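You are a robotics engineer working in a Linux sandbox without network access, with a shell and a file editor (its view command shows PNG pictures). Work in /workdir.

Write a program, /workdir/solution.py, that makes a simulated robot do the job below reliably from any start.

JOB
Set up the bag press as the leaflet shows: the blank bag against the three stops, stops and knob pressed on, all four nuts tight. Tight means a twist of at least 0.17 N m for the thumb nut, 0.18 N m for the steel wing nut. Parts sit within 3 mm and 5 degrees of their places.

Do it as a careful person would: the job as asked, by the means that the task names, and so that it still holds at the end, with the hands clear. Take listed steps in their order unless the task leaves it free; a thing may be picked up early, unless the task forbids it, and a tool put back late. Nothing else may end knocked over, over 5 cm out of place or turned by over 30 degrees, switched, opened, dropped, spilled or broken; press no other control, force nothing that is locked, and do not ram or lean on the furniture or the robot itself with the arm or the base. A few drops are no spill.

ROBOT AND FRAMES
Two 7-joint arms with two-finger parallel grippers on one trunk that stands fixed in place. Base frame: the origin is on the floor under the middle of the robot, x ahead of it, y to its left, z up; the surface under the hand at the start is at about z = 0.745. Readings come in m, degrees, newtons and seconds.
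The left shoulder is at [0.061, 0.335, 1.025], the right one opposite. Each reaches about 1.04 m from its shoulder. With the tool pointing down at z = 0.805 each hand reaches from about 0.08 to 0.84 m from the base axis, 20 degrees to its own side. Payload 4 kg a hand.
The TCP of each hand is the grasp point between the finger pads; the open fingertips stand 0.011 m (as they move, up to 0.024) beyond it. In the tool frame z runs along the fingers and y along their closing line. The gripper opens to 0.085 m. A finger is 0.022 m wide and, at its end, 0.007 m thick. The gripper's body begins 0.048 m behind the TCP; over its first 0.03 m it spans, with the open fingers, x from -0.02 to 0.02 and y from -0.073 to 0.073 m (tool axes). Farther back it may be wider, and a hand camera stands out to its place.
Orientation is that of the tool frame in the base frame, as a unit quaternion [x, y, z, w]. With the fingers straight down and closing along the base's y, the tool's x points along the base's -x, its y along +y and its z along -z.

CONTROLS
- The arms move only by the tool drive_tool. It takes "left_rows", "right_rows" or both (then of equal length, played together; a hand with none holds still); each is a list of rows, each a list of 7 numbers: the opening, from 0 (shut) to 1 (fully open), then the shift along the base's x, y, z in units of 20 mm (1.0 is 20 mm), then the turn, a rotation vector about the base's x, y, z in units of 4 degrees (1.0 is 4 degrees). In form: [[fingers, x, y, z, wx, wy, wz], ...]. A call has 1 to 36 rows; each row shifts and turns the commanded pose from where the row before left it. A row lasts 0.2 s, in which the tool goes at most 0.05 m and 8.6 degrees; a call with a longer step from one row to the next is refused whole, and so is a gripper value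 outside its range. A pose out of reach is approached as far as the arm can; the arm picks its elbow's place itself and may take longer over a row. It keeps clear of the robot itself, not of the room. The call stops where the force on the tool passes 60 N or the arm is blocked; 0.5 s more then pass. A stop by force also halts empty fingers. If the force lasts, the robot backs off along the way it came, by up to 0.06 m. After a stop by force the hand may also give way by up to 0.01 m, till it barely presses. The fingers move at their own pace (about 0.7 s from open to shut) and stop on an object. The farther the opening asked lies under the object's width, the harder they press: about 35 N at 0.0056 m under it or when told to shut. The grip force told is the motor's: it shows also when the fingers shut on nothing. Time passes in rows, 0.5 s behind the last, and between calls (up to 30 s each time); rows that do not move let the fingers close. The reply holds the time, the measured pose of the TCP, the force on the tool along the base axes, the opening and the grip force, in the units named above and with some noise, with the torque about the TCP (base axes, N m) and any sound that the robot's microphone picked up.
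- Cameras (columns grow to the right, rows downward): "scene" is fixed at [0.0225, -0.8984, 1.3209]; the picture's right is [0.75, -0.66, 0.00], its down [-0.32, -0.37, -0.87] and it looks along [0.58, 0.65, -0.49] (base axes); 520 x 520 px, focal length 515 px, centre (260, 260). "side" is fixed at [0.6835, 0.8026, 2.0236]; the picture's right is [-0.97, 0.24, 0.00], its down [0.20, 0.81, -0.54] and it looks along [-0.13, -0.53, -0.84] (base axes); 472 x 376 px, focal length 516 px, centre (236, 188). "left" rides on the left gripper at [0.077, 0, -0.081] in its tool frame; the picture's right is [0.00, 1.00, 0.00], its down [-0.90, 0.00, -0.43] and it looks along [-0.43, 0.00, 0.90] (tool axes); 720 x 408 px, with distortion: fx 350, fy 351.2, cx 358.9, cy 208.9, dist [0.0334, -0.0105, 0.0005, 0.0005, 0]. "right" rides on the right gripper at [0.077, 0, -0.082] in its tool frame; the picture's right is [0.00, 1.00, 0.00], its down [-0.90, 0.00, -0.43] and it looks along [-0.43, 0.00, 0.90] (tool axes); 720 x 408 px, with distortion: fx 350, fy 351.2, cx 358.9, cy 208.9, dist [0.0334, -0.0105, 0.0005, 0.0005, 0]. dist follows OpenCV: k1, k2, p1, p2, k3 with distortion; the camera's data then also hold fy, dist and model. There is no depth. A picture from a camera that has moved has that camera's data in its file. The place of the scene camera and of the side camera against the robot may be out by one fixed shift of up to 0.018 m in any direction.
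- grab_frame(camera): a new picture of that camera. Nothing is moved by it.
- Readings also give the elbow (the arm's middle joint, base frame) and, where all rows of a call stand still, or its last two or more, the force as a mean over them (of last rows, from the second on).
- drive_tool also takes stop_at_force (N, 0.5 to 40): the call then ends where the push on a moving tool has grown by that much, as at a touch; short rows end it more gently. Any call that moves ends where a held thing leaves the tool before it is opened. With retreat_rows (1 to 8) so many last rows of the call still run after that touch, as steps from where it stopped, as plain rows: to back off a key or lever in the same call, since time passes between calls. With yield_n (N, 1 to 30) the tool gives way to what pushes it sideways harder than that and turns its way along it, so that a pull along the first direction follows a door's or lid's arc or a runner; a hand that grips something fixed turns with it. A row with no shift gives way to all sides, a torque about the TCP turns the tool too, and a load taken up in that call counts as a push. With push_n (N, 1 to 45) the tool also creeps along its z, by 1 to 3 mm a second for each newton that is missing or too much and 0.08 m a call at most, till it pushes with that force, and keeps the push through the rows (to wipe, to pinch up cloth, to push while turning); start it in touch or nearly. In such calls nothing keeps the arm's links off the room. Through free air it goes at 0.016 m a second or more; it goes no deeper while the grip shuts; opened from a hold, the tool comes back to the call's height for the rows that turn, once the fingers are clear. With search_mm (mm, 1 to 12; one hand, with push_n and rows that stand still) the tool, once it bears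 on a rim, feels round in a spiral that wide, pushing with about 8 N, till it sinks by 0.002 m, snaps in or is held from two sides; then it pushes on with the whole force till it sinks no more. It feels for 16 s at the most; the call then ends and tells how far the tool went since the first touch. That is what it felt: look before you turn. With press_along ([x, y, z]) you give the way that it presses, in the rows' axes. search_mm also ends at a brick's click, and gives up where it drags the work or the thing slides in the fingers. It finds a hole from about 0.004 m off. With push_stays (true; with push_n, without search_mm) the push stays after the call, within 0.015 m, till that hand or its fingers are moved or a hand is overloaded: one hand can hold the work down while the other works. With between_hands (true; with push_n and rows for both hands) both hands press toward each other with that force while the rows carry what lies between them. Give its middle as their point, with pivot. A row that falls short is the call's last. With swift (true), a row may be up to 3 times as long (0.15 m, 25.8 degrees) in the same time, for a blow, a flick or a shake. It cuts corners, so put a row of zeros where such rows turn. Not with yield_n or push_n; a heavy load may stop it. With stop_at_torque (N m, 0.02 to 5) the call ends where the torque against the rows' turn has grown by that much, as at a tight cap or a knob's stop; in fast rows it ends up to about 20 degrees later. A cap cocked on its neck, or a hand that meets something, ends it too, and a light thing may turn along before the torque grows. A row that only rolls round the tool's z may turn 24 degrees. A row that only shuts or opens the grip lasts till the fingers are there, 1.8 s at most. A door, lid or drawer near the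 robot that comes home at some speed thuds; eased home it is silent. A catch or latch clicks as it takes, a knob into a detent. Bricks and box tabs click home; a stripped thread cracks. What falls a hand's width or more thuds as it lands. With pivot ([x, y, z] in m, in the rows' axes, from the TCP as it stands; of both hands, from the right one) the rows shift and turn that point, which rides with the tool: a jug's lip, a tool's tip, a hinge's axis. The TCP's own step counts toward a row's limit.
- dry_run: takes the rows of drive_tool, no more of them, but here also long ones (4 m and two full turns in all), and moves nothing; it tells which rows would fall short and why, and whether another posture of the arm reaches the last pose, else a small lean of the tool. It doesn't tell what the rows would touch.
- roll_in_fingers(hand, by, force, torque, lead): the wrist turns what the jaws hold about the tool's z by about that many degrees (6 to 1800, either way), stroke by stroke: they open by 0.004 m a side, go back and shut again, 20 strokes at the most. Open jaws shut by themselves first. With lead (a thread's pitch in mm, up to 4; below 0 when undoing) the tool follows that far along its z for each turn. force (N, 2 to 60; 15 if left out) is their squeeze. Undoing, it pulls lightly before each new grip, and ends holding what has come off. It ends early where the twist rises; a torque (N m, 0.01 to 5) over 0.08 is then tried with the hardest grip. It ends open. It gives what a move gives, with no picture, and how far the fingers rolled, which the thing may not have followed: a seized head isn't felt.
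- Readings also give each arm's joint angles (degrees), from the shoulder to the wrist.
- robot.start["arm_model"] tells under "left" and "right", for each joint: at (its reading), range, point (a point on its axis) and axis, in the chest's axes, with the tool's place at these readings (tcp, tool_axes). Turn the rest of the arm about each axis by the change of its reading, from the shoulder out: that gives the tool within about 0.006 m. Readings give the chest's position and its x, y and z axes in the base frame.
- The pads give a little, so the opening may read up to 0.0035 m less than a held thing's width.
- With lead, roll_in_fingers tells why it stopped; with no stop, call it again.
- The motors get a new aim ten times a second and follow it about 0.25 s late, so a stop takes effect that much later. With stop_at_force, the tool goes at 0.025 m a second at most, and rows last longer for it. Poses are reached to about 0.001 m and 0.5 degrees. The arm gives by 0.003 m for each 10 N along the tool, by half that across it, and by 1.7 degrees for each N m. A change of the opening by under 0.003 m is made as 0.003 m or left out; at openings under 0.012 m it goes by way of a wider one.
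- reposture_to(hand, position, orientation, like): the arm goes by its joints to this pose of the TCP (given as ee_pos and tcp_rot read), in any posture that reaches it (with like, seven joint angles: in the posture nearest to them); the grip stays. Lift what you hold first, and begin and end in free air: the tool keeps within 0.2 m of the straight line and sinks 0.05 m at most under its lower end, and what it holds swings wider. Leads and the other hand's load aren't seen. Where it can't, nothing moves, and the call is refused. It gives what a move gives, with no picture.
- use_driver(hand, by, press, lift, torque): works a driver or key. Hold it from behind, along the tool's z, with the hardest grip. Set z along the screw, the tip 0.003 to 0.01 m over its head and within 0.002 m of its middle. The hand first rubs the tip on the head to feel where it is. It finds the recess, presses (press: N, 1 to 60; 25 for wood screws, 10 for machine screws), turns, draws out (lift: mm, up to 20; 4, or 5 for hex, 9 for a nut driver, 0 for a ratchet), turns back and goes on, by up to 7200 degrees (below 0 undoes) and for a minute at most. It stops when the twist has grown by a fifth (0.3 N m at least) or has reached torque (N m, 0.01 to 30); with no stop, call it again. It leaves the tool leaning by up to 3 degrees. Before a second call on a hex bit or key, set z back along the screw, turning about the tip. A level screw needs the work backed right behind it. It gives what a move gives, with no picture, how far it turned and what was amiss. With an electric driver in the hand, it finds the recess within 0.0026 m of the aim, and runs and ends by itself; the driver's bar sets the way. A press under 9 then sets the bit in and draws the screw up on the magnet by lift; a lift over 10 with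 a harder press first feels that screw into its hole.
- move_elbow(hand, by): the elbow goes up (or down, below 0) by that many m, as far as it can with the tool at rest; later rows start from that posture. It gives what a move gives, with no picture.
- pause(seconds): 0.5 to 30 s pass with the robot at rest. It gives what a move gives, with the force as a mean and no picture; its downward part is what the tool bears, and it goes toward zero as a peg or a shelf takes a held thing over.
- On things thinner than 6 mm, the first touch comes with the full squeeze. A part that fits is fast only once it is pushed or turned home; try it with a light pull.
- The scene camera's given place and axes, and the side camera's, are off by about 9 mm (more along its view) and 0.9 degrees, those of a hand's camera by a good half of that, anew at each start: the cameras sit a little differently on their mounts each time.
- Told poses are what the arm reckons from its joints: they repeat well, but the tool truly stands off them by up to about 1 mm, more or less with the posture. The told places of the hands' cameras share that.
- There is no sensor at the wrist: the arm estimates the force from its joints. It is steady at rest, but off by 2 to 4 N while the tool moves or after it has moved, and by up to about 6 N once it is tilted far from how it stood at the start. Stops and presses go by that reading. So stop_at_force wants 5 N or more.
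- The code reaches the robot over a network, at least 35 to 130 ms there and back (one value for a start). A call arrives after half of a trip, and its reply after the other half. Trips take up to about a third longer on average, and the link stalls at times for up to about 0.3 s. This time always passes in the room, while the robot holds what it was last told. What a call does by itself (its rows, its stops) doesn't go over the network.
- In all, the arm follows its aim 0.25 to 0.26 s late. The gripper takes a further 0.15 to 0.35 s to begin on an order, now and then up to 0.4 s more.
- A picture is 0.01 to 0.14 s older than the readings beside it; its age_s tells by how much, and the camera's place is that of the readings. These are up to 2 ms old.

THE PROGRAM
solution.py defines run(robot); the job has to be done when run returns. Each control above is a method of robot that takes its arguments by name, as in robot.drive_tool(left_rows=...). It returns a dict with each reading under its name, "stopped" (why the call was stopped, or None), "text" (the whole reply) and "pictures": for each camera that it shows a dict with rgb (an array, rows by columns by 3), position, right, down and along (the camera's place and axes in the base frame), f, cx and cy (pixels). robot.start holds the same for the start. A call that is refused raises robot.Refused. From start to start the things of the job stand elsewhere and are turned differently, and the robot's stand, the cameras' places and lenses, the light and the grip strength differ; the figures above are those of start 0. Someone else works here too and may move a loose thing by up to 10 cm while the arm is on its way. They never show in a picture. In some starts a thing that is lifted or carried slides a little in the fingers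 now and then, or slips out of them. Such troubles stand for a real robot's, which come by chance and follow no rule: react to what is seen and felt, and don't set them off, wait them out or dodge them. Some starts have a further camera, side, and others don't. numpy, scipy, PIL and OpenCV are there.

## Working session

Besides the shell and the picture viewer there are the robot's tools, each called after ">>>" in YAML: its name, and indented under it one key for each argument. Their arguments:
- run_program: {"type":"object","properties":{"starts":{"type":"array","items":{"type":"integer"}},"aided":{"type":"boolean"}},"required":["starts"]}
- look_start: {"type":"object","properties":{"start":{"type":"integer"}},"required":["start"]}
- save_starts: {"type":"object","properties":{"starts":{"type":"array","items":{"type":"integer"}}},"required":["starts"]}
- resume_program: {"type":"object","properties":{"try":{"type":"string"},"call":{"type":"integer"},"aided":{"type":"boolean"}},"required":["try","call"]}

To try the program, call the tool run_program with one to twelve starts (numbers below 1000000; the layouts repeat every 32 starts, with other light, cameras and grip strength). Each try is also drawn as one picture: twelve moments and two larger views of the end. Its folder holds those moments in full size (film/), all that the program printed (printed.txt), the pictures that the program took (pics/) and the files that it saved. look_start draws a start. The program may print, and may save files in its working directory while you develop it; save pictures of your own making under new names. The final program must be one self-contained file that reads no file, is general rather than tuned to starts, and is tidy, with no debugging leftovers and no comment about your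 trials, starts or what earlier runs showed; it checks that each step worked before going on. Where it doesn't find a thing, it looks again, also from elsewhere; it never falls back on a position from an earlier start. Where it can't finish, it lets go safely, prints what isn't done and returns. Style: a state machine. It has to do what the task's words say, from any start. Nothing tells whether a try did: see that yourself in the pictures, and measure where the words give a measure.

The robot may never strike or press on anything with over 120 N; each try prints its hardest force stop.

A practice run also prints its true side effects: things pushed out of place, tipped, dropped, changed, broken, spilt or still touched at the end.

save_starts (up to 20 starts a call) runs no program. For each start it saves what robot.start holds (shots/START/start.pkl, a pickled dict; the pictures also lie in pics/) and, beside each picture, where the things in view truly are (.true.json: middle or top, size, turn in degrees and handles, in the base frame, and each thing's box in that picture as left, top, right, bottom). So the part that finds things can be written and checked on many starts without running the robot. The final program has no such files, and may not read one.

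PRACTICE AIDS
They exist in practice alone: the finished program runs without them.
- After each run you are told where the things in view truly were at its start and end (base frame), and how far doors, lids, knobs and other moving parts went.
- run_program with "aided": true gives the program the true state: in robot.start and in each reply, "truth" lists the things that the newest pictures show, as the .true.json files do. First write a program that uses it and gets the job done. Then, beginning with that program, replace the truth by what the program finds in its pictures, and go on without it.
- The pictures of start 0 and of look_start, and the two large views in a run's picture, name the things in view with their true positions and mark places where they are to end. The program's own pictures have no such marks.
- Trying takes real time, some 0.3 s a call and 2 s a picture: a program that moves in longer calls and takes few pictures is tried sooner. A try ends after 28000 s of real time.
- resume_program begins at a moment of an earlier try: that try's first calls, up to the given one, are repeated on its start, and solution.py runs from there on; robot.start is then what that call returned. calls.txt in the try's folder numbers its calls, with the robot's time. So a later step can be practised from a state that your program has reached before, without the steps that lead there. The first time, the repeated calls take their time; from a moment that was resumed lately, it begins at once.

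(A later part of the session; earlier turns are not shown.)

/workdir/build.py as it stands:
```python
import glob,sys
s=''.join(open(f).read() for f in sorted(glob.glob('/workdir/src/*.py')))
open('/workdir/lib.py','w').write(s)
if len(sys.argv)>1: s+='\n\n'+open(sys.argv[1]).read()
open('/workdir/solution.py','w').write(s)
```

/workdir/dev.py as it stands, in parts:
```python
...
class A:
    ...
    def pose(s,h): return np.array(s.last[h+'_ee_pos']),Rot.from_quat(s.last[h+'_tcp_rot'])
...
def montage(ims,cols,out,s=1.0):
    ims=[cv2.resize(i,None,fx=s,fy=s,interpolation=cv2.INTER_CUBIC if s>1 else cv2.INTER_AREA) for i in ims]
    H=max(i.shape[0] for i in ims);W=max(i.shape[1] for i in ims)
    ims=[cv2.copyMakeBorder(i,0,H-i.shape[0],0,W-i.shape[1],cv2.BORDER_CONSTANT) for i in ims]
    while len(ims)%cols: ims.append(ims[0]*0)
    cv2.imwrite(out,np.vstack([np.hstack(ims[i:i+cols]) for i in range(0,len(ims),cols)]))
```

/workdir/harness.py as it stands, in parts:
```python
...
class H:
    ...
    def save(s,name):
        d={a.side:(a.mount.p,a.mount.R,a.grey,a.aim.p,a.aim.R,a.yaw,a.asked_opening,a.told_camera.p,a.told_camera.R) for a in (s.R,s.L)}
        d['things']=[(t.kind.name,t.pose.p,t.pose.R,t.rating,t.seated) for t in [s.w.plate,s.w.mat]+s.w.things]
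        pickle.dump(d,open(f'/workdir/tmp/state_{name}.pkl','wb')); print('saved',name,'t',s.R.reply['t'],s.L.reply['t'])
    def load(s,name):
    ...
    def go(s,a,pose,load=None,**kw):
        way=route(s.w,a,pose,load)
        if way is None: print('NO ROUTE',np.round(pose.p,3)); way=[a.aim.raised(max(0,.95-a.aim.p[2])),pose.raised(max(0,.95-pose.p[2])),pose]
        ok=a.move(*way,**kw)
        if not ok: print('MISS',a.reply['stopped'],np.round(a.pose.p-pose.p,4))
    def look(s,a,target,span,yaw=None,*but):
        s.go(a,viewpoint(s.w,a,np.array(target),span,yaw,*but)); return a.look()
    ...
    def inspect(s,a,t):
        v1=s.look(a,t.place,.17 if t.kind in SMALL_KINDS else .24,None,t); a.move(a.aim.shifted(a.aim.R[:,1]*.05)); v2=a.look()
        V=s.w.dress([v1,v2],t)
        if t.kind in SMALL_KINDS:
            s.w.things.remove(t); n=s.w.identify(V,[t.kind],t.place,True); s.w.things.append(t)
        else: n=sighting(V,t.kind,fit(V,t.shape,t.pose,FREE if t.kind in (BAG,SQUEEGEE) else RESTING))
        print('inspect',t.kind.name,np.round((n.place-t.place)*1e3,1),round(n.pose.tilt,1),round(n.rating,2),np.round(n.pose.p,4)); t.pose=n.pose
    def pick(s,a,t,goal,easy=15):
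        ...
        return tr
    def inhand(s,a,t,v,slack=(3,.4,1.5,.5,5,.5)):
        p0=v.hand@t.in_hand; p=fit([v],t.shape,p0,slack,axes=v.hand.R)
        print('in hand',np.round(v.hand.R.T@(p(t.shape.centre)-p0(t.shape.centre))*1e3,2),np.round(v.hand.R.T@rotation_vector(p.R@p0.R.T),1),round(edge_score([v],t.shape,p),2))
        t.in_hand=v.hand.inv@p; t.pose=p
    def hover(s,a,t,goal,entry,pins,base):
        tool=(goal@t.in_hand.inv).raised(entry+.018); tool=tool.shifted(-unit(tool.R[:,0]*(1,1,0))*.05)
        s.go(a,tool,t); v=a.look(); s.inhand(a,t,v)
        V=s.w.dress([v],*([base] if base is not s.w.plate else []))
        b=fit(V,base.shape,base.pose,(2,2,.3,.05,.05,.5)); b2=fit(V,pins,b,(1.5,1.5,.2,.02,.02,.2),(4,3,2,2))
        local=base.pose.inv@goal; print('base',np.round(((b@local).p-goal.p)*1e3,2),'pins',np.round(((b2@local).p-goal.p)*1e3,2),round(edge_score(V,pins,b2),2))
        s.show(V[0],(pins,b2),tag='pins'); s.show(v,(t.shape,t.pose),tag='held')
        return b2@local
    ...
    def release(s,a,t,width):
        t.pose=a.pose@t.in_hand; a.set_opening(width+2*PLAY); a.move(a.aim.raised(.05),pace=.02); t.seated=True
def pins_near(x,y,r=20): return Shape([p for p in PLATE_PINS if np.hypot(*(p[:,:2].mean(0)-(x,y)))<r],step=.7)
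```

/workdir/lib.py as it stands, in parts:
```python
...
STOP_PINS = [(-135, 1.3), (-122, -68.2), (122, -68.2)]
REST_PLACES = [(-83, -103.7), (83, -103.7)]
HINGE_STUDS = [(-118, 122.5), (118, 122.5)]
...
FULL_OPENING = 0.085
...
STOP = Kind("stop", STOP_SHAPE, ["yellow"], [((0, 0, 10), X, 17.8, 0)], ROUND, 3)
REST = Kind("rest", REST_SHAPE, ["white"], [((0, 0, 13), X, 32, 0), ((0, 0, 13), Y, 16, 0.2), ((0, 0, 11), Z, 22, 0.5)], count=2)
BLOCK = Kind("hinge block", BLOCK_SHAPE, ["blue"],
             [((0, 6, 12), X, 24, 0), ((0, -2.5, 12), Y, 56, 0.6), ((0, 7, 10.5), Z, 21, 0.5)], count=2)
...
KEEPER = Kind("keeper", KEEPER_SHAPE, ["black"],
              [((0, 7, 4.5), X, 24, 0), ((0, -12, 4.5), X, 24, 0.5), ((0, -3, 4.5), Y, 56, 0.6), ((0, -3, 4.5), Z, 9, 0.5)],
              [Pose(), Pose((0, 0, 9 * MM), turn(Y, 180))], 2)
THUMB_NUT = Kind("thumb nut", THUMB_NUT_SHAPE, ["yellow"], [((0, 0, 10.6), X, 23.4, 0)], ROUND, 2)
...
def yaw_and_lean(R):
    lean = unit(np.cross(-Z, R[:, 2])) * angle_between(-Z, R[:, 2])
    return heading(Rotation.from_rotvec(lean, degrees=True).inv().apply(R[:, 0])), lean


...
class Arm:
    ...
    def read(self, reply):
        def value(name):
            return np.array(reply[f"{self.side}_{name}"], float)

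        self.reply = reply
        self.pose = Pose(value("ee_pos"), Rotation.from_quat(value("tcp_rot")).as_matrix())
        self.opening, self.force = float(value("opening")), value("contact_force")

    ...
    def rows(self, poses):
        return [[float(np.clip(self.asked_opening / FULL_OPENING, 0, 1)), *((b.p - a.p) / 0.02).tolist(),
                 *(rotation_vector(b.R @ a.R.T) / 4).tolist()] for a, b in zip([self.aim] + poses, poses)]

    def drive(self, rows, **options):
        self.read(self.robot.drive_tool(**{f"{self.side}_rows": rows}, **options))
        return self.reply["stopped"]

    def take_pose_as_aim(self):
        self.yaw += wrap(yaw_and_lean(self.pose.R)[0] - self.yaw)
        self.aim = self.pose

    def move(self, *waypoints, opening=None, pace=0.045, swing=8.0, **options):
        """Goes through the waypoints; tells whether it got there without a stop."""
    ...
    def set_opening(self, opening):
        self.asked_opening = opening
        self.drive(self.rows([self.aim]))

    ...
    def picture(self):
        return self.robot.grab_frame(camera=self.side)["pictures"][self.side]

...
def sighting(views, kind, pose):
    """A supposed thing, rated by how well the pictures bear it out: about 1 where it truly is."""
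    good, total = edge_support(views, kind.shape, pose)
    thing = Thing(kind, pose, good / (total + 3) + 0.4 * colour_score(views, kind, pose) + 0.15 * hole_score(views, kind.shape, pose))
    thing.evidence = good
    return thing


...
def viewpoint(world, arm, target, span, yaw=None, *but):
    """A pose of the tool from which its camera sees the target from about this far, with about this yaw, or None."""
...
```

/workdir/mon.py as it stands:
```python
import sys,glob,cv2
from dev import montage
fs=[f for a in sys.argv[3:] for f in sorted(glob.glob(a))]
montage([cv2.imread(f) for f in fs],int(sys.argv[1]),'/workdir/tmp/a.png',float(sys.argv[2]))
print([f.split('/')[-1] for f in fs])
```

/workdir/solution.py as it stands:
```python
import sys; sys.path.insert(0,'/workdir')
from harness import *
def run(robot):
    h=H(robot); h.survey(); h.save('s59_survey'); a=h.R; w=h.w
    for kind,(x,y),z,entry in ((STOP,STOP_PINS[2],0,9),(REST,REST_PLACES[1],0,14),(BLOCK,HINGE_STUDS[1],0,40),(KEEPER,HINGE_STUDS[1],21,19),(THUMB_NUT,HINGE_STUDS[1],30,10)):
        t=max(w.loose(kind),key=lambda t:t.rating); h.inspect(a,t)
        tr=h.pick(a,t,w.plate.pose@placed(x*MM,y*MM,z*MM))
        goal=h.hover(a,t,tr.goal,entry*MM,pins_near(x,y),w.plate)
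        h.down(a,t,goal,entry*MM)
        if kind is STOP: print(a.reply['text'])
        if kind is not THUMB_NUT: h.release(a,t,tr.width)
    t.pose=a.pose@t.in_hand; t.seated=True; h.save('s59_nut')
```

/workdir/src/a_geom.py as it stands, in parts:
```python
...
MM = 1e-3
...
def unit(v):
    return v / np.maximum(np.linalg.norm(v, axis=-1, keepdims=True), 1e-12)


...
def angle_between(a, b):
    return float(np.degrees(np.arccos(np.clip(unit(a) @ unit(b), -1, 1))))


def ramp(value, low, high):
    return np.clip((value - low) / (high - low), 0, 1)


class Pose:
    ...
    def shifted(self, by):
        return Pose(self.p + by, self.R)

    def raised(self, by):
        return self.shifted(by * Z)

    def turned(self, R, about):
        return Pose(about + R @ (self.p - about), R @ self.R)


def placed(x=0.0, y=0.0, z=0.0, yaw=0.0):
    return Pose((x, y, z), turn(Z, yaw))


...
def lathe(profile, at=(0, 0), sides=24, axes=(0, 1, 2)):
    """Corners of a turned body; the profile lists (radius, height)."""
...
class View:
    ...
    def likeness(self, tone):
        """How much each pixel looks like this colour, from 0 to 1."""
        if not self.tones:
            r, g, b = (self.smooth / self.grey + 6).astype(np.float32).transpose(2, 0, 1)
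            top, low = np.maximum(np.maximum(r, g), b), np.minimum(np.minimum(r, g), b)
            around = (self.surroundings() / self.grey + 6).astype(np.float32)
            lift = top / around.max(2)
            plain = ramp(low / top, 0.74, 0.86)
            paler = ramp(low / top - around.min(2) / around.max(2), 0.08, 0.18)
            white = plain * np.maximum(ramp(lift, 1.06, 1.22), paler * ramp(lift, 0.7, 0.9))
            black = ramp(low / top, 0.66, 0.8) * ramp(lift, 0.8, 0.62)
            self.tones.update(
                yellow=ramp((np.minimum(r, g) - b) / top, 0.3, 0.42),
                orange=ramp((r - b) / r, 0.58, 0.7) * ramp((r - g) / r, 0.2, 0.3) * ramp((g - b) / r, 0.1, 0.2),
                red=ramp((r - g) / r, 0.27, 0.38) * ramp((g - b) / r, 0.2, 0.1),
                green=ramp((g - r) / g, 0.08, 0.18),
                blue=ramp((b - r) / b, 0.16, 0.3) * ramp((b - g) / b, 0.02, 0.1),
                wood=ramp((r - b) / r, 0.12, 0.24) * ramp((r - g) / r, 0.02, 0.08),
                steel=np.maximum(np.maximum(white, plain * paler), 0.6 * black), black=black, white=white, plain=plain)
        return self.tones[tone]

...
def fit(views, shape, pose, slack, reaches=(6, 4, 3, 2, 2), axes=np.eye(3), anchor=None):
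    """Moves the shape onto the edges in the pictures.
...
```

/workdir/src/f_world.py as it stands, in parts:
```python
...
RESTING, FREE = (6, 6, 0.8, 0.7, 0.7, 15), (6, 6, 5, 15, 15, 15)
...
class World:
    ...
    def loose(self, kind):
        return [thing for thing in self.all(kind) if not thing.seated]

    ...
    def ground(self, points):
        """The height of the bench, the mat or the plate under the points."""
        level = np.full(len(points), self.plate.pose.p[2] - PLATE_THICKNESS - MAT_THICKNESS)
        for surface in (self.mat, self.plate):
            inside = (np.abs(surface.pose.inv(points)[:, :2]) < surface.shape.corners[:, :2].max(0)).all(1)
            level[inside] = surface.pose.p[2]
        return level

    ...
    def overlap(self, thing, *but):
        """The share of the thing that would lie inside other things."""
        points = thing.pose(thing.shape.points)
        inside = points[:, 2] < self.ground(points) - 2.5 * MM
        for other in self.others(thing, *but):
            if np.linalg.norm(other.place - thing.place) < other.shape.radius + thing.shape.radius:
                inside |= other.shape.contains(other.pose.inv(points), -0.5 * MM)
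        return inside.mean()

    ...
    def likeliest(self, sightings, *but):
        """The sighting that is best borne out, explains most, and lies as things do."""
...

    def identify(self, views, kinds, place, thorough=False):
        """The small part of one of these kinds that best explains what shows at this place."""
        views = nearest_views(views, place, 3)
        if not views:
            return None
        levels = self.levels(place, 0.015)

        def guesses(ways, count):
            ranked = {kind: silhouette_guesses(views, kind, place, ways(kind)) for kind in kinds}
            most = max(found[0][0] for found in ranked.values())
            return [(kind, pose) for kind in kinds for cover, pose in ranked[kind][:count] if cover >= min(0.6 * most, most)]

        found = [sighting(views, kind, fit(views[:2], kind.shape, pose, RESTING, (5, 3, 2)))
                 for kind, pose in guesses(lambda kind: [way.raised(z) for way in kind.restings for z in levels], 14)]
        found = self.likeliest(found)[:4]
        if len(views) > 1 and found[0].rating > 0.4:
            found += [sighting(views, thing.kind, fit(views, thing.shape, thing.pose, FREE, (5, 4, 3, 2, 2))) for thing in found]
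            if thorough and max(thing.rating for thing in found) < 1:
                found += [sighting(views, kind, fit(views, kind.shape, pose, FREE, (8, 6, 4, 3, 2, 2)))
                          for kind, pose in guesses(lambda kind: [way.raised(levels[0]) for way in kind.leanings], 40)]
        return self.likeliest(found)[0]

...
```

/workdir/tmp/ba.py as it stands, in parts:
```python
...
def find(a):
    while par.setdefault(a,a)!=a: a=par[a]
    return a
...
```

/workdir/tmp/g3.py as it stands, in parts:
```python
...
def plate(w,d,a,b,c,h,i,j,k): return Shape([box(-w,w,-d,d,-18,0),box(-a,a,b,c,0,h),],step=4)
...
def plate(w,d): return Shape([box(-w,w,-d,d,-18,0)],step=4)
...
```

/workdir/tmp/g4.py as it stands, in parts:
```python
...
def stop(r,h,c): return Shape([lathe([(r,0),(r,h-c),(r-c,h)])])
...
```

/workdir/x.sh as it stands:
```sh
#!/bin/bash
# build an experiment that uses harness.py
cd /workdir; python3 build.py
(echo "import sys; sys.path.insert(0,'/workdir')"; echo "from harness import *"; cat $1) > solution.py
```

View /workdir/tmp/a.png

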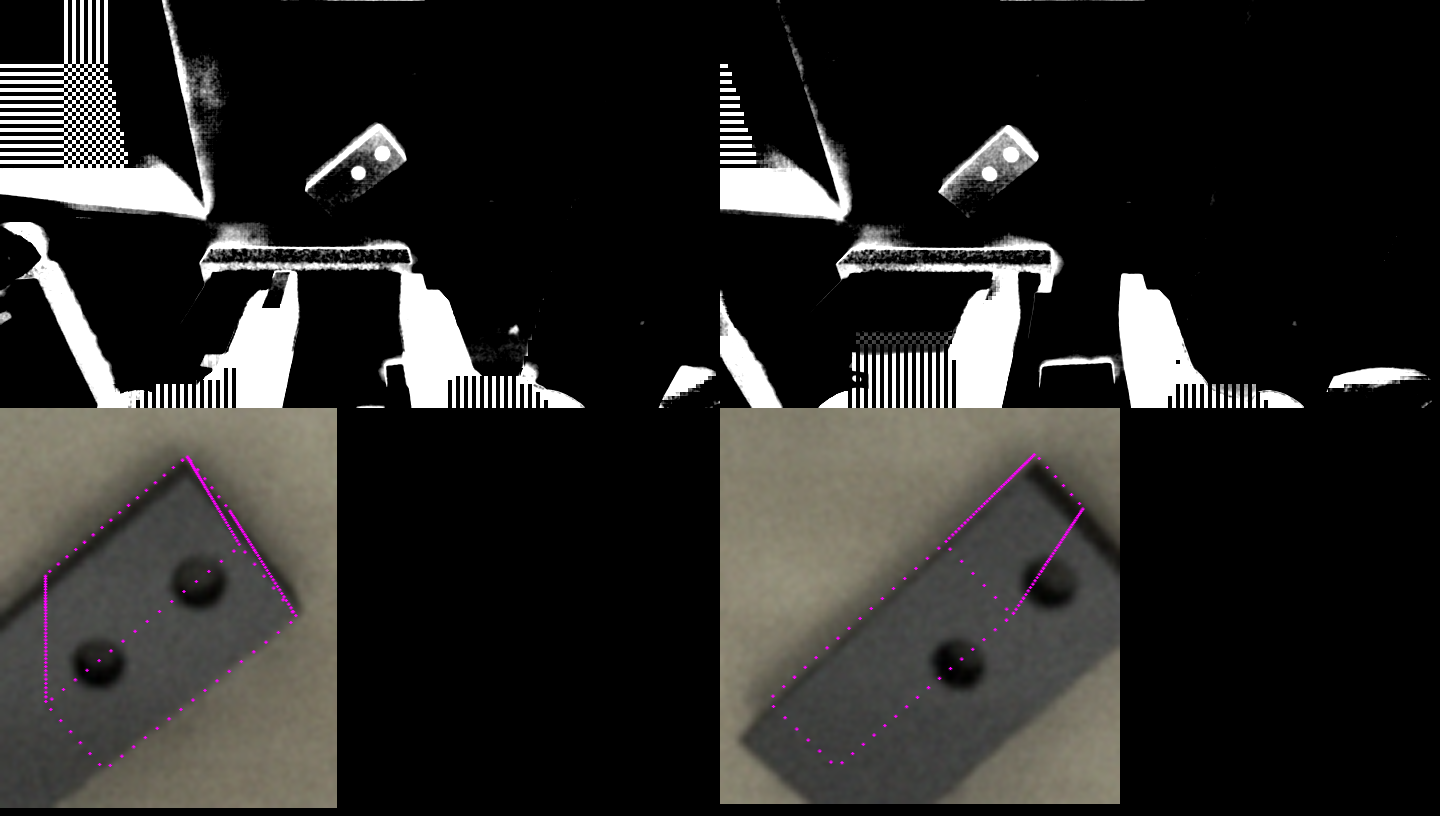

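```bash
cd /workdir && python3 - <<'E'
s=open('src/a_geom.py').read()
s=s.replace("""            black = ramp(low / top, 0.66, 0.8) * ramp(lift, 0.8, 0.62)
""","""            shade = (r + g + b) / around.sum(2)
            black = ramp(low / top, 0.62, 0.76) * np.maximum(ramp(shade, 0.82, 0.66), paler * ramp(shade, 1.05, 0.9))
""")
open('src/a_geom.py','w').write(s)
s=open('src/f_world.py').read()
s=s.replace('''    def identify(self, views, kinds, place, thorough=False):''','''    def settle(self, thing, eye):
        """Slides the thing along the line of sight till it touches the ground; pictures tell its distance least well."""
        points = thing.pose(thing.shape.points)
        gaps = [(points[:, 2] - self.ground(points + shift)).min() for shift in lathe([(0, 0), (2 * MM, 0)], sides=4)]
        gap, sight = min(gaps, key=abs), unit(eye - thing.place)
        if abs(gap) < 5 * MM:
            thing.pose = thing.pose.shifted(-gap * sight / sight[2])
        if thing.pose.tilt < 3.5:
            thing.pose = thing.pose.turned(Rotation.align_vectors([Z], [thing.pose.R[:, 2]])[0].as_matrix(), thing.place)

    def identify(self, views, kinds, place, thorough=False, hints=()):''')
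s=s.replace('''        found = self.likeliest(found)[:4]
''','''        found = self.likeliest(found + [sighting(views, thing.kind, fit(views, thing.shape, thing.pose, RESTING)) for thing in hints])[:4]
''')
s=s.replace('''        if thing.pose.tilt < 3.5:
            thing.pose = thing.pose.turned(Rotation.align_vectors([Z], [thing.pose.R[:, 2]])[0].as_matrix(), thing.place)
''','')
s=s.replace('''        points = thing.pose(thing.shape.points)
        gaps = [''','''        up = thing.pose.R[2]
        way = min((same.R.T @ resting.R[2] for same in thing.kind.same for resting in thing.kind.restings), key=lambda v: angle_between(v, up))
        if angle_between(way, up) < 4:
            thing.pose = thing.pose.turned(Rotation.align_vectors([Z], [thing.pose.R @ way])[0].as_matrix(), thing.place)
        points = thing.pose(thing.shape.points)
        gaps = [''')
open('src/f_world.py','w').write(s)
s=open('harness.py').read()
s=s.replace("n=s.w.identify(V,[t.kind],t.place,True); s.w.things.append(t)","n=s.w.identify(V,[t.kind],t.place,True,[t]); s.w.things.append(t); z0=n.pose.p[2]; s.w.settle(n,(v1.pose.p+v2.pose.p)/2); print('z seen',round(z0,4))")
s=s.replace("        v1=s.look(a,t.place","        a.asked_opening=FULL_OPENING; v1=s.look(a,t.place")
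s=s.replace("slack=(3,.4,1.5,.5,5,.5)","slack=(2,.4,1.5,.5,2,.5)")
s+='''
def rep(a,tag,ref=None):
    t=a.reply['text']; i=t.find('chest axes'); tail=t[t.find('\\n',i)+1:] if '\\n' in t[i:] else ''
    print(tag,'t',a.reply['t'],np.round((a.pose.p-(ref.p if ref else 0))*1e3,1),'yaw',round(yaw_and_lean(a.pose.R)[0],1),'F',a.force,'T',a.reply[a.side+'_ft_torque'],'op',a.opening,'|',tail.replace('\\n',' / ')[:420])
def seek(s,a,t,goal,entry,off=(0,0,0),push=12):
    tool=(goal@t.in_hand.inv)
    a.move(tool.raised(entry+.018),tool.raised(entry+.002).shifted(np.array(off)*MM),pace=.02); rep(a,'above',tool)
    a.drive(a.rows([a.aim]*2),push_n=push,search_mm=4,press_along=[0,0,-1]); rep(a,'search',tool); a.take_pose_as_aim()
    return tool
H.seek=seek
'''
open('harness.py','w').write(s)
E
cat > exp/p2.py <<'E'
def run(robot):
    h=H(robot); h.load('s59_survey'); a=h.R; w=h.w
    w.plate.pose.p[2]=.772
    for kind,(x,y),z,entry,off in ((STOP,STOP_PINS[2],0,9,(0,0,0)),(STOP,STOP_PINS[1],0,9,(2.5,0,0)),(REST,REST_PLACES[1],0,14,(0,0,0)),(BLOCK,HINGE_STUDS[1],0,40,(0,0,0)),(KEEPER,HINGE_STUDS[1],21,19,(0,0,0)),(THUMB_NUT,HINGE_STUDS[1],30,10,(0,0,0))):
        t=max(w.loose(kind),key=lambda t:t.rating); h.inspect(a,t)
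        tr=h.pick(a,t,w.plate.pose@placed(x*MM,y*MM,z*MM))
        goal=h.hover(a,t,tr.goal,entry*MM,pins_near(x,y),w.plate)
        tool=h.seek(a,t,goal,entry*MM,off)
        if kind is STOP:
            a.drive(a.rows([a.aim]*8),push_n=40,press_along=[0,0,-1]); rep(a,'press',tool); a.take_pose_as_aim()
        if kind is not THUMB_NUT: h.release(a,t,tr.width)
    t.pose=a.pose@t.in_hand; t.seated=True; h.save('s59_nut')
E
./x.sh exp/p2.py; sed -n 24,28p runs/012_start59/calls.txt
```

```text
24 49.2 s drive_tool
25 49.2 s grab_frame
26 52.5 s drive_tool
27 52.5 s grab_frame
28 68.9 s drive_tool
```

>>> resume_program:
  try: "012_start59"
  call: 27
  aided: true

```text
start 59: the program crashed; ended at 53 s after 0 calls; force stops 0; side effects: none; picture: runs/013_start59/film.png
truly, at the start (base frame, m): screen rest middle [0.543, -0.533, 0.765], turned 19.0 degrees; screen rest middle [0.509, -0.307, 0.765], turned -13.0 degrees; hinge block middle [0.492, -0.471, 0.764], turned 5.0 degrees; hinge block middle [0.587, -0.28, 0.764], turned 175.0 degrees; hinge bar middle [0.538, 0.232, 0.776], turned -90.0 degrees; hinge keeper middle [0.459, -0.547, 0.758], turned 59.0 degrees; hinge keeper middle [0.66, -0.419, 0.758], turned -139.0 degrees; flat paper bag middle [0.604, 0.24, 0.815], turned -90.0 degrees; small printing screen middle [0.395, 0.232, 0.768], turned -90.0 degrees; clamp jaw middle [0.429, -0.432, 0.759], turned -90.0 degrees; clamp jaw middle [0.429, -0.494, 0.759], turned -90.0 degrees; small squeegee middle [0.597, -0.39, 0.789], turned -90.0 degrees; register stop middle [0.31, -0.295, 0.763], turned -90.0 degrees; register stop middle [0.264, -0.369, 0.763], turned -143.0 degrees; register stop middle [0.28, -0.418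, 0.763], turned -175.0 degrees; thumb nut middle [0.401, -0.283, 0.762], turned 161.0 degrees
truly, at the end (base frame, m): screen rest middle [0.543, -0.533, 0.765], turned 19.0 degrees; screen rest middle [0.509, -0.307, 0.765], turned -13.0 degrees; hinge block middle [0.492, -0.471, 0.764], turned 5.0 degrees; hinge block middle [0.587, -0.28, 0.764], turned 175.0 degrees; hinge bar middle [0.538, 0.232, 0.776], turned -90.0 degrees; hinge keeper middle [0.459, -0.547, 0.758], turned 59.0 degrees; hinge keeper middle [0.66, -0.419, 0.758], turned -139.0 degrees; flat paper bag middle [0.604, 0.24, 0.815], turned -90.0 degrees; small printing screen middle [0.395, 0.232, 0.768], turned -90.0 degrees; clamp jaw middle [0.429, -0.432, 0.759], turned -90.0 degrees; clamp jaw middle [0.429, -0.494, 0.759], turned -90.0 degrees; small squeegee middle [0.597, -0.39, 0.789], turned -90.0 degrees; register stop middle [0.31, -0.295, 0.763], turned -90.0 degrees; register stop middle [0.264, -0.369, 0.763], turned -143.0 degrees; register stop middle [0.28, -0.418, 0.763], turned -175.0 degrees; thumb nut middle [0.401, -0.283, 0.762], turned 161.0 degrees
Traceback (most recent call last):
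  File "solution.py", line 4, in run
    h=H(robot); h.load('s59_survey'); a=h.R; w=h.w
  File "/workdir/harness.py", line 9, in __init__
    s.robot=robot; s.R,s.L=Arm(robot,'right'),Arm(robot,'left'); s.w=World(); s.n=0
                                              ~~~^^^^^^^^^^^^^^
  File "/workdir/lib.py", line 662, in __init__
    self.told_camera = self.pose.inv @ View(robot.start["pictures"][side]).told
                                            ~~~~~~~~~~~~~~~~~~~~~~~^^^^^^
KeyError: 'left'
```

```bash
cd /workdir && python3 - <<'E'
s=open('harness.py').read()
s=s.replace("s.robot=robot; s.R,s.L=","s.robot=robot; dummy=pickle.load(open('/workdir/shots/0/start.pkl','rb'))['pictures']; robot.start['pictures']={**dummy,**(robot.start.get('pictures') or {})}; s.R,s.L=")
open('harness.py','w').write(s)
E
```

```text
(no output)
```

>>> resume_program:
  try: "012_start59"
  call: 27
  aided: true

```text
start 59: the program ran to its end; ended at 217 s after 84 calls; force stops 2, the hardest at 60 N; side effects: press nut1 is still touched; picture: runs/014_start59/film.png
truly, at the start (base frame, m): screen rest middle [0.543, -0.533, 0.765], turned 19.0 degrees; screen rest middle [0.509, -0.307, 0.765], turned -13.0 degrees; hinge block middle [0.492, -0.471, 0.764], turned 5.0 degrees; hinge block middle [0.587, -0.28, 0.764], turned 175.0 degrees; hinge bar middle [0.538, 0.232, 0.776], turned -90.0 degrees; hinge keeper middle [0.459, -0.547, 0.758], turned 59.0 degrees; hinge keeper middle [0.66, -0.419, 0.758], turned -139.0 degrees; flat paper bag middle [0.604, 0.24, 0.815], turned -90.0 degrees; small printing screen middle [0.395, 0.232, 0.768], turned -90.0 degrees; clamp jaw middle [0.429, -0.432, 0.759], turned -90.0 degrees; clamp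 jaw middle [0.429, -0.494, 0.759], turned -90.0 degrees; small squeegee middle [0.597, -0.39, 0.789], turned -90.0 degrees; register stop middle [0.31, -0.295, 0.763], turned -90.0 degrees; register stop middle [0.264, -0.369, 0.763], turned -143.0 degrees; register stop middle [0.28, -0.418, 0.763], turned -175.0 degrees; thumb nut middle [0.401, -0.283, 0.762], turned 161.0 degrees
truly, at the end (base frame, m): screen rest middle [0.349, -0.163, 0.783], turned -90.0 degrees; screen rest middle [0.509, -0.307, 0.765], turned -13.0 degrees; hinge block middle [0.492, -0.471, 0.764], turned 5.0 degrees; hinge block middle [0.564, -0.198, 0.782], turned -90.0 degrees; hinge bar middle [0.538, 0.232, 0.776], turned -90.0 degrees; hinge keeper middle [0.459, -0.547, 0.758], turned 59.0 degrees; hinge keeper middle [0.564, -0.198, 0.797], turned -90.0 degrees; flat paper bag middle [0.604, 0.24, 0.815], turned -90.0 degrees; small printing screen middle [0.395, 0.232, 0.768], turned -90.0 degrees; clamp jaw middle [0.429, -0.432, 0.759], turned -90.0 degrees; clamp jaw middle [0.429, -0.494, 0.759], turned -90.0 degrees; small squeegee middle [0.597, -0.39, 0.789], turned -90.0 degrees; register stop middle [0.31, -0.295, 0.763], turned -90.0 degrees; register stop middle [0.377, -0.202, 0.782], turned -56.0 degrees; register stop middle [0.377, 0.042, 0.781], turned -68.0 degrees; thumb nut middle [0.401, -0.283, 0.762], turned 161.0 degrees
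.71
above t 126.6 [ 0.3 -0.1 15.1] yaw 0.2 F [-1.4  0.5  1.1] T [-0.03, -0.07, 0.0] op 0.032 | stops so far: 2, the hardest at 60 N
search t 131.8 [-1.6 -0.3 -0.5] yaw 0.0 F [-0.1  1.9  0.7] T [-0.25, -0.14, -0.04] op 0.032 | stops so far: 2, the hardest at 60 N / stopped in row 2 (right hand): it sank and bears again, or is held from two sides; the commanded pose is now the measured one
z seen 0.7536
inspect hinge block [0.2 0.1 0.7] 0.0 1.16 [ 0.5883 -0.2822  0.754 ]
plan 0.44 w 0.024 pick [ 0.588 -0.29   0.785] [ 5. -0.  0.] -95 place [ 0.  5. -0.]
gripped 0.024 40.3 [-1.4  0.9  0.9]
in hand [-1.54  0.14  1.53] [-0.  -0.2 -0.1] 0.69
base [-0.53  1.23 -0.01] pins [-0.38  0.59 -0.01] 0.51
above t 152.4 [ 0.  -1.2 42. ] yaw -0.3 F [-0.5  1.2 -0.5] T [-0.23, -0.09, -0.02] op 0.024 | stops so far: 2, the hardest at 60 N
search t 161.2 [-3.3  0.2 -1.2] yaw -0.1 F [-1.1 -0.7  1.6] T [0.06, -0.2, 0.0] op 0.024 | stops so far: 2, the hardest at 60 N / stopped in row 2 (right hand): it sank and bears again, or is held from two sides; the commanded pose is now the measured one
z seen 0.752
inspect keeper [ 0.2 -0.7  1.8] 0.0 1.26 [ 0.6635 -0.4213  0.754 ]
plan 1.2 w 0.024 pick [ 0.668 -0.427  0.782] [ 0. -0.  0.] -49 place [ 0.  0. -0.]
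gripped 0.024 40.0 [1.  1.3 3. ]
in hand [-2.35 -1.05  1.5 ] [-0.1  0.4  0.1] 0.76
base [-0.53 -0.2   0.02] pins [-0.5   0.45  0.02] 0.52
above t 180.7 [ 0.1  1.4 20.8] yaw -0.1 F [-0.4  0.7  1.6] T [-0.08, 0.04, 0.0] op 0.024 | stops so far: 2, the hardest at 60 N
search t 185.9 [-2.9  0.5 -1.2] yaw -0.1 F [-0.7  1.   1.9] T [-0.14, -0.09, -0.03] op 0.024 | stops so far: 2, the hardest at 60 N / stopped in row 2 (right hand): it sank and bears again, or is held from two sides; the commanded pose is now the measured one
z seen 0.7537
inspect thumb nut [ 0.5 -0.7  2. ] 0.0 1.28 [ 0.3686 -0.3532  0.754 ]
plan 0.37 w 0.0234 pick [ 0.37  -0.354  0.783] [ 4.  3. -0.] -48 place [-5.  0.  0.]
gripped 0.024 39.8 [-1.8  1.8  1.1]
in hand [-1.27 -0.36  0.51] [-0.1  0.3  0. ] 0.8
base [ 1.2   0.77 -0.  ] pins [-0.25  0.96 -0.  ] 0.48
above t 206.3 [ 0.1  0.3 10.8] yaw 90.6 F [-1.2  0.5  0.4] T [0.0, -0.01, -0.04] op 0.024 | stops so far: 2, the hardest at 60 N
search t 217.4 [-1.7 -1.   5.3] yaw 90.6 F [-1.2  1.2  0.1] T [-0.13, -0.14, -0.04] op 0.024 | stops so far: 2, the hardest at 60 N / stopped in row 2 (right hand): it sank and bears again, or is held from two sides; the commanded pose is now the measured one
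saved s59_nut t 217.4 52.5
```

```bash
cd /workdir && head -c 2600 runs/014_start59/printed.txt; tail -n 3 runs/014_start59/calls.txt; sed -n 28,31p runs/014_start59/calls.txt; ./py mon.py 4 1 'runs/014_start59/v0[3-9]*png' 'runs/014_start59/v1*png'
```

```text
z seen 0.7526
inspect stop [ 1.2 -0.6  2.6] 0.0 1.02 [ 0.2659 -0.369   0.754 ]
plan 1.61 w 0.0178 pick [ 0.269 -0.369  0.783] [ 0. 10. -0.] -2 place [-10.   0.   0.]
gripped 0.0179 30.6 [0.7 1.7 0.8]
in hand [-1.04  0.34  0.57] [0.  1.2 0. ] 0.52
base [ 0.94  0.78 -0.03] pins [-0.09  0.99 -0.04] 0.45
above t 68.9 [-0.2 -0.5 10.4] yaw 90.0 F [-1.4 -0.3  1.5] T [-0.04, -0.15, 0.06] op 0.0179 | 
search t 73.4 [-1.6  0.2  1. ] yaw 90.1 F [-0.1 -0.7  2.1] T [0.01, 0.01, -0.07] op 0.0179 | stopped in row 2 (right hand): it sank and bears again, or is held from two sides; the commanded pose is now the measured one
press t 74.7 [-1.2  0.5 -1.9] yaw 90.2 F [-2.1  0.4  1.6] T [0.02, -0.17, -0.01] op 0.0176 | stops so far: 1, the hardest at 60 N / stopped in row 4 (right hand): the force on the tool passed its limit at 60 N (the readings are from after the stop); the commanded pose is now the measured one
z seen 0.7526
inspect stop [ 0.6 -0.2  2.7] 0.0 1.02 [ 0.2812 -0.4178  0.754 ]
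plan 0.96 w 0.0178 pick [ 0.284 -0.419  0.783] [ 3.  9. -0.] -19 place [-10.   0.   0.]
gripped 0.0176 26.9 [-0.5 -0.2  2.4]
in hand [-0.47  0.19  0.13] [-0.  -0.1  0. ] 0.43
base [ 1.    0.91 -0.54] pins [ 0.79  0.7  -0.54] 0.26
above t 96.0 [ 1.7 -0.7  9.3] yaw 89.3 F [-2.1 -0.3  0.9] T [0.03, -0.28, -0.03] op 0.0176 | stops so far: 1, the hardest at 60 N
search t 103.8 [-2.5  0.3  0.7] yaw 89.2 F [0.3 0.  1.3] T [0.14, 0.03, -0.19] op 0.0176 | stops so far: 1, the hardest at 60 N / stopped in row 2 (right hand): it sank and bears again, or is held from two sides; the commanded pose is now the measured one
press t 105.4 [-2.1  1.1 -1.9] yaw 89.2 F [-0.7 -0.4  0.5] T [0.15, -0.06, -0.13] op 0.0176 | heard: snap / stops so far: 2, the hardest at 60 N / stopped in row 6 (right hand): the force on the tool passed its limit at 60 N (the readings are from after the stop); the commanded pose is now the measured one
z seen 0.7518
inspect rest [-0.3  0.9  1.2] 0.0 1.22 [ 0.5459 -0.5404  0.754 ]
plan 0.2 w 0.032 pick [ 0.546 -0.54   0.782] [ 0.  0. -0.] 108 place [ 0.  0. -0.]
gripped 0.032 40.0 [-1.3  0.8  1. ]
in hand [-1.58 -0.52  0.72] [ 0.1  0.3 -0.1] 0.7
base [-0.29  0.21 -0.56] pins [-0.69  0.8  -0.57] 0.71
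above t 126.6 [ 0.3 -0.1 15.1] yaw 0.2 F [-1.4  0.5  1.1] T [-0.03, -0.07, 0.0] op 0.032 | stops so far: 2, the hardest at 60 N
search t 131.8 [-1.6 -0.3 -0.5] yaw 0.0 F [-0.1  1.9  0.7] T [-0.25, -0.14, -0.04] op 0.032 | stops so far: 2, the hardest at 60 N / stopped in row 2 (right hand): it sank and bears again, or is held from two sides; the commanded pose is now the measured one
109 204.8 s grab_frame
110 206.3 s drive_tool
111 217.4 s drive_tool
28 55.7 s drive_tool
29 55.8 s grab_frame
30 57.0 s drive_tool
31 57.0 s grab_frame
['v03_pins.png', 'v04_held.png', 'v05_pins.png', 'v06_held.png', 'v07_pins.png', 'v08_held.png', 'v09_pins.png', 'v10_held.png', 'v11_pins.png', 'v12_held.png']
```

View /workdir/tmp/a.png

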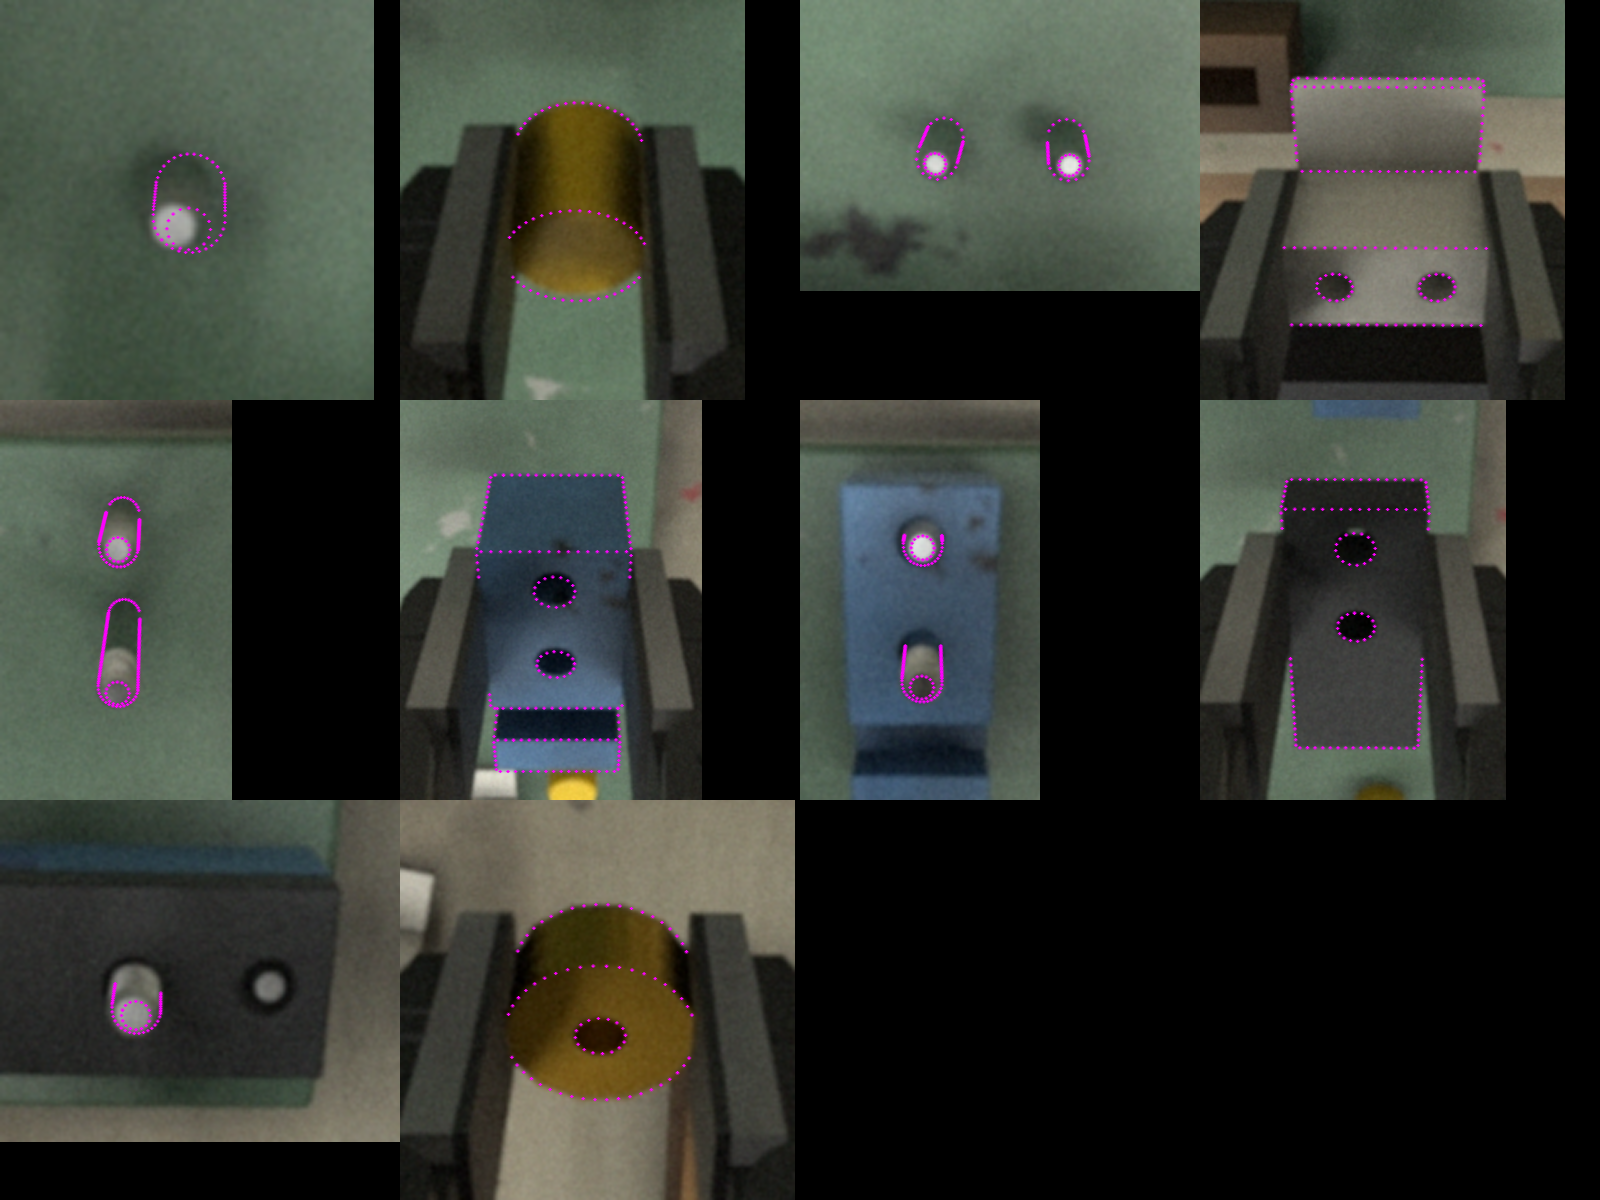

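```bash
cd /workdir && cat > exp/p3.py <<'E'
def run(robot):
    h=H(robot); h.load('s59_nut'); a=h.R; w=h.w; ref=a.pose; out={'cal':[],'time':[],'open':[]}
    rep(a,'start',ref)
    for i in range(4):
        a.read(robot.roll_in_fingers(hand='right',by=360,force=15,torque=0.25,lead=1.0)); rep(a,'roll',ref)
        if 'twist' in a.reply['text'][-500:] and i>0 and a.pose.p[2]-ref.p[2]<-.0045: break
    a.take_pose_as_aim(); a.asked_opening=.04; a.move(a.aim.raised(.06))
    a.asked_opening=FULL_OPENING
    tg=w.plate.pose((-.083,-.1037,.014))
    for yaw,span in ((0,.16),(90,.16),(-90,.16),(150,.16),(0,.25),(90,.25),(-90,.25)):
        h.go(a,viewpoint(w,a,tg,span,yaw)); ps=[a.picture()]
        if span<.2: ps.append(a.picture())
        robot.pause(seconds=1.0); ps.append(a.picture()); out['cal'].append(ps)
    for o in (.06,.04,.024,.0):
        a.set_opening(o); out['open'].append((a.opening,a.picture()))
    pickle.dump(out,open('/workdir/tmp/cal59.pkl','wb'))
E
./x.sh exp/p3.py
```

```text
(no output)
```

>>> resume_program:
  try: "014_start59"
  call: 111
  aided: true

```text
start 59: the program ran to its end; ended at 387 s after 46 calls; force stops 2, the hardest at 60 N; side effects: none; picture: runs/015_start59/film.png
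truly, at the start (base frame, m): screen rest middle [0.543, -0.533, 0.765], turned 19.0 degrees; screen rest middle [0.509, -0.307, 0.765], turned -13.0 degrees; hinge block middle [0.492, -0.471, 0.764], turned 5.0 degrees; hinge block middle [0.587, -0.28, 0.764], turned 175.0 degrees; hinge bar middle [0.538, 0.232, 0.776], turned -90.0 degrees; hinge keeper middle [0.459, -0.547, 0.758], turned 59.0 degrees; hinge keeper middle [0.66, -0.419, 0.758], turned -139.0 degrees; flat paper bag middle [0.604, 0.24, 0.815], turned -90.0 degrees; small printing screen middle [0.395, 0.232, 0.768], turned -90.0 degrees; clamp jaw middle [0.429, -0.432, 0.759], turned -90.0 degrees; clamp jaw middle [0.429, -0.494, 0.759], turned -90.0 degrees; small squeegee middle [0.597, -0.39, 0.789], turned -90.0 degrees; register stop middle [0.31, -0.295, 0.763], turned -90.0 degrees; register stop middle [0.264, -0.369, 0.763], turned -143.0 degrees; register stop middle [0.28, -0.418, 0.763], turned -175.0 degrees; thumb nut middle [0.401, -0.283, 0.762], turned 161.0 degrees
truly, at the end (base frame, m): screen rest middle [0.349, -0.163, 0.783], turned -90.0 degrees; screen rest middle [0.509, -0.307, 0.765], turned -13.0 degrees; hinge block middle [0.492, -0.471, 0.764], turned 5.0 degrees; hinge block middle [0.564, -0.198, 0.782], turned -90.0 degrees; hinge bar middle [0.538, 0.232, 0.776], turned -90.0 degrees; hinge keeper middle [0.459, -0.547, 0.758], turned 59.0 degrees; hinge keeper middle [0.564, -0.198, 0.797], turned -90.0 degrees; flat paper bag middle [0.604, 0.24, 0.815], turned -90.0 degrees; small printing screen middle [0.395, 0.232, 0.768], turned -90.0 degrees; clamp jaw middle [0.429, -0.432, 0.759], turned -90.0 degrees; clamp jaw middle [0.429, -0.494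, 0.759], turned -90.0 degrees; small squeegee middle [0.597, -0.39, 0.789], turned -90.0 degrees; register stop middle [0.31, -0.295, 0.763], turned -90.0 degrees; register stop middle [0.377, -0.202, 0.782], turned -56.0 degrees; register stop middle [0.377, 0.042, 0.781], turned -69.0 degrees; thumb nut middle [0.401, -0.283, 0.762], turned 161.0 degrees
start t 217.4 [0. 0. 0.] yaw 90.6 F [-1.2  1.2  0.1] T [-0.13, -0.14, -0.04] op 0.024 | stops so far: 2, the hardest at 60 N / stopped in row 2 (right hand): it sank and bears again, or is held from two sides; the commanded pose is now the measured one
roll t 239.8 [ 0.2 -1.2 -2.6] yaw -89.6 F [-0.9  1.1  0.1] T [-0.11, -0.08, -0.19] op 0.0365 | stops so far: 2, the hardest at 60 N / fingers rolled: 360.0 / strokes: 3
roll t 273.1 [-0.2 -1.7 -5.3] yaw -89.8 F [-0.9  1.7 -0.2] T [-0.19, -0.18, -0.01] op 0.0358 | stops so far: 2, the hardest at 60 N / fingers rolled: 360.0 / strokes: 4
roll t 305.3 [-0.2 -1.2 -6.5] yaw -89.6 F [-1.4  0.6  0.5] T [-0.03, -0.27, 0.04] op 0.0339 | stops so far: 2, the hardest at 60 N / fingers rolled: 360.0 / strokes: 4
roll t 338.1 [-0.4 -1.4 -7.8] yaw -89.7 F [-0.6  0.9 -0.4] T [-0.13, -0.14, 0.02] op 0.0326 | stops so far: 2, the hardest at 60 N / fingers rolled: 360.0 / strokes: 4
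MISS None [ 0.1385 -0.1112  0.0167]
MISS None [ 0.1118 -0.0867  0.0167]
MISS None [ 0.1108 -0.1378  0.0167]
```

```bash
cd /workdir
tail -n 12 runs/015_start59/printed.txt | cut -c1-200; ls runs/015_start59/pics | grep png | tr '\n' ' '; cat > tmp/c1.py <<'E'
from harness import *
from dev import montage
d=pickle.load(open('tmp/cal59.pkl','rb'))
for ps in d['cal']:
    g=[cv2.cvtColor(p['rgb'],cv2.COLOR_RGB2GRAY).astype(np.float32)[:220] for p in ps]
    print(np.round(ps[0]['position'],4),[(round(p['age_s'],2),np.round(cv2.phaseCorrelate(x,g[-1])[0],2).tolist(),np.round((np.array(p['position'])-ps[-1]['position'])*1e3,2).tolist()) for p,x in zip(ps[:-1],g)])
montage([ps[-1]['rgb'][:,:,::-1] for ps in d['cal']]+[p['rgb'][:,:,::-1] for o,p in d['open'][2:]],3,'tmp/a.png',.7)
E
./py tmp/c1.py
```

```text
start t 217.4 [0. 0. 0.] yaw 90.6 F [-1.2  1.2  0.1] T [-0.13, -0.14, -0.04] op 0.024 | stops so far: 2, the hardest at 60 N / stopped in row 2 (right hand): it sank and bears again, or is held from t
roll t 239.8 [ 0.2 -1.2 -2.6] yaw -89.6 F [-0.9  1.1  0.1] T [-0.11, -0.08, -0.19] op 0.0365 | stops so far: 2, the hardest at 60 N / fingers rolled: 360.0 / strokes: 3
roll t 273.1 [-0.2 -1.7 -5.3] yaw -89.8 F [-0.9  1.7 -0.2] T [-0.19, -0.18, -0.01] op 0.0358 | stops so far: 2, the hardest at 60 N / fingers rolled: 360.0 / strokes: 4
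roll t 305.3 [-0.2 -1.2 -6.5] yaw -89.6 F [-1.4  0.6  0.5] T [-0.03, -0.27, 0.04] op 0.0339 | stops so far: 2, the hardest at 60 N / fingers rolled: 360.0 / strokes: 4
roll t 338.1 [-0.4 -1.4 -7.8] yaw -89.7 F [-0.6  0.9 -0.4] T [-0.13, -0.14, 0.02] op 0.0326 | stops so far: 2, the hardest at 60 N / fingers rolled: 360.0 / strokes: 4
MISS None [ 0.1385 -0.1112  0.0167]
MISS None [ 0.1118 -0.0867  0.0167]
MISS None [ 0.1108 -0.1378  0.0167]
152_right.png 153_right.png 155_right.png 157_right.png 158_right.png 160_right.png 162_right.png 163_right.png 165_right.png 169_right.png 170_right.png 172_right.png 174_right.png 176_right.png 178_right.png 180_right.png 183_right.png 185_right.png 187_right.png 189_right.png 191_right.png 193_right.png [ 0.3904 -0.0656  0.9512] [(0.1, [0.36, 0.64], [0.1, 0.1, -0.1]), (0.1, [0.19, 0.57], [0.1, 0.0, -0.1])]
[ 0.3884 -0.0666  0.951 ] [(0.08, [-0.11, 0.23], [0.0, 0.0, -0.1]), (0.1, [-0.12, 0.39], [0.0, -0.1, -0.1])]
[ 0.3876 -0.0672  0.9512] [(0.1, [0.06, 0.52], [0.0, 0.0, 0.0]), (0.08, [0.02, 0.54], [0.0, 0.0, 0.0])]
[0.3012 0.0301 0.9358] [(0.11, [-0.01, 0.35], [-0.2, -0.1, 0.2]), (0.09, [0.35, 0.27], [-0.2, -0.1, 0.1])]
[0.4272 0.0037 1.0213] [(0.11, [0.23, 0.15], [0.1, -0.2, 0.0])]
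[0.3459 0.086  1.0214] [(0.09, [-0.16, 0.41], [-0.3, 0.1, 0.1])]
[ 0.3454 -0.0777  1.0208] [(0.1, [-0.07, 0.65], [-0.2, -0.1, -0.1])]
```

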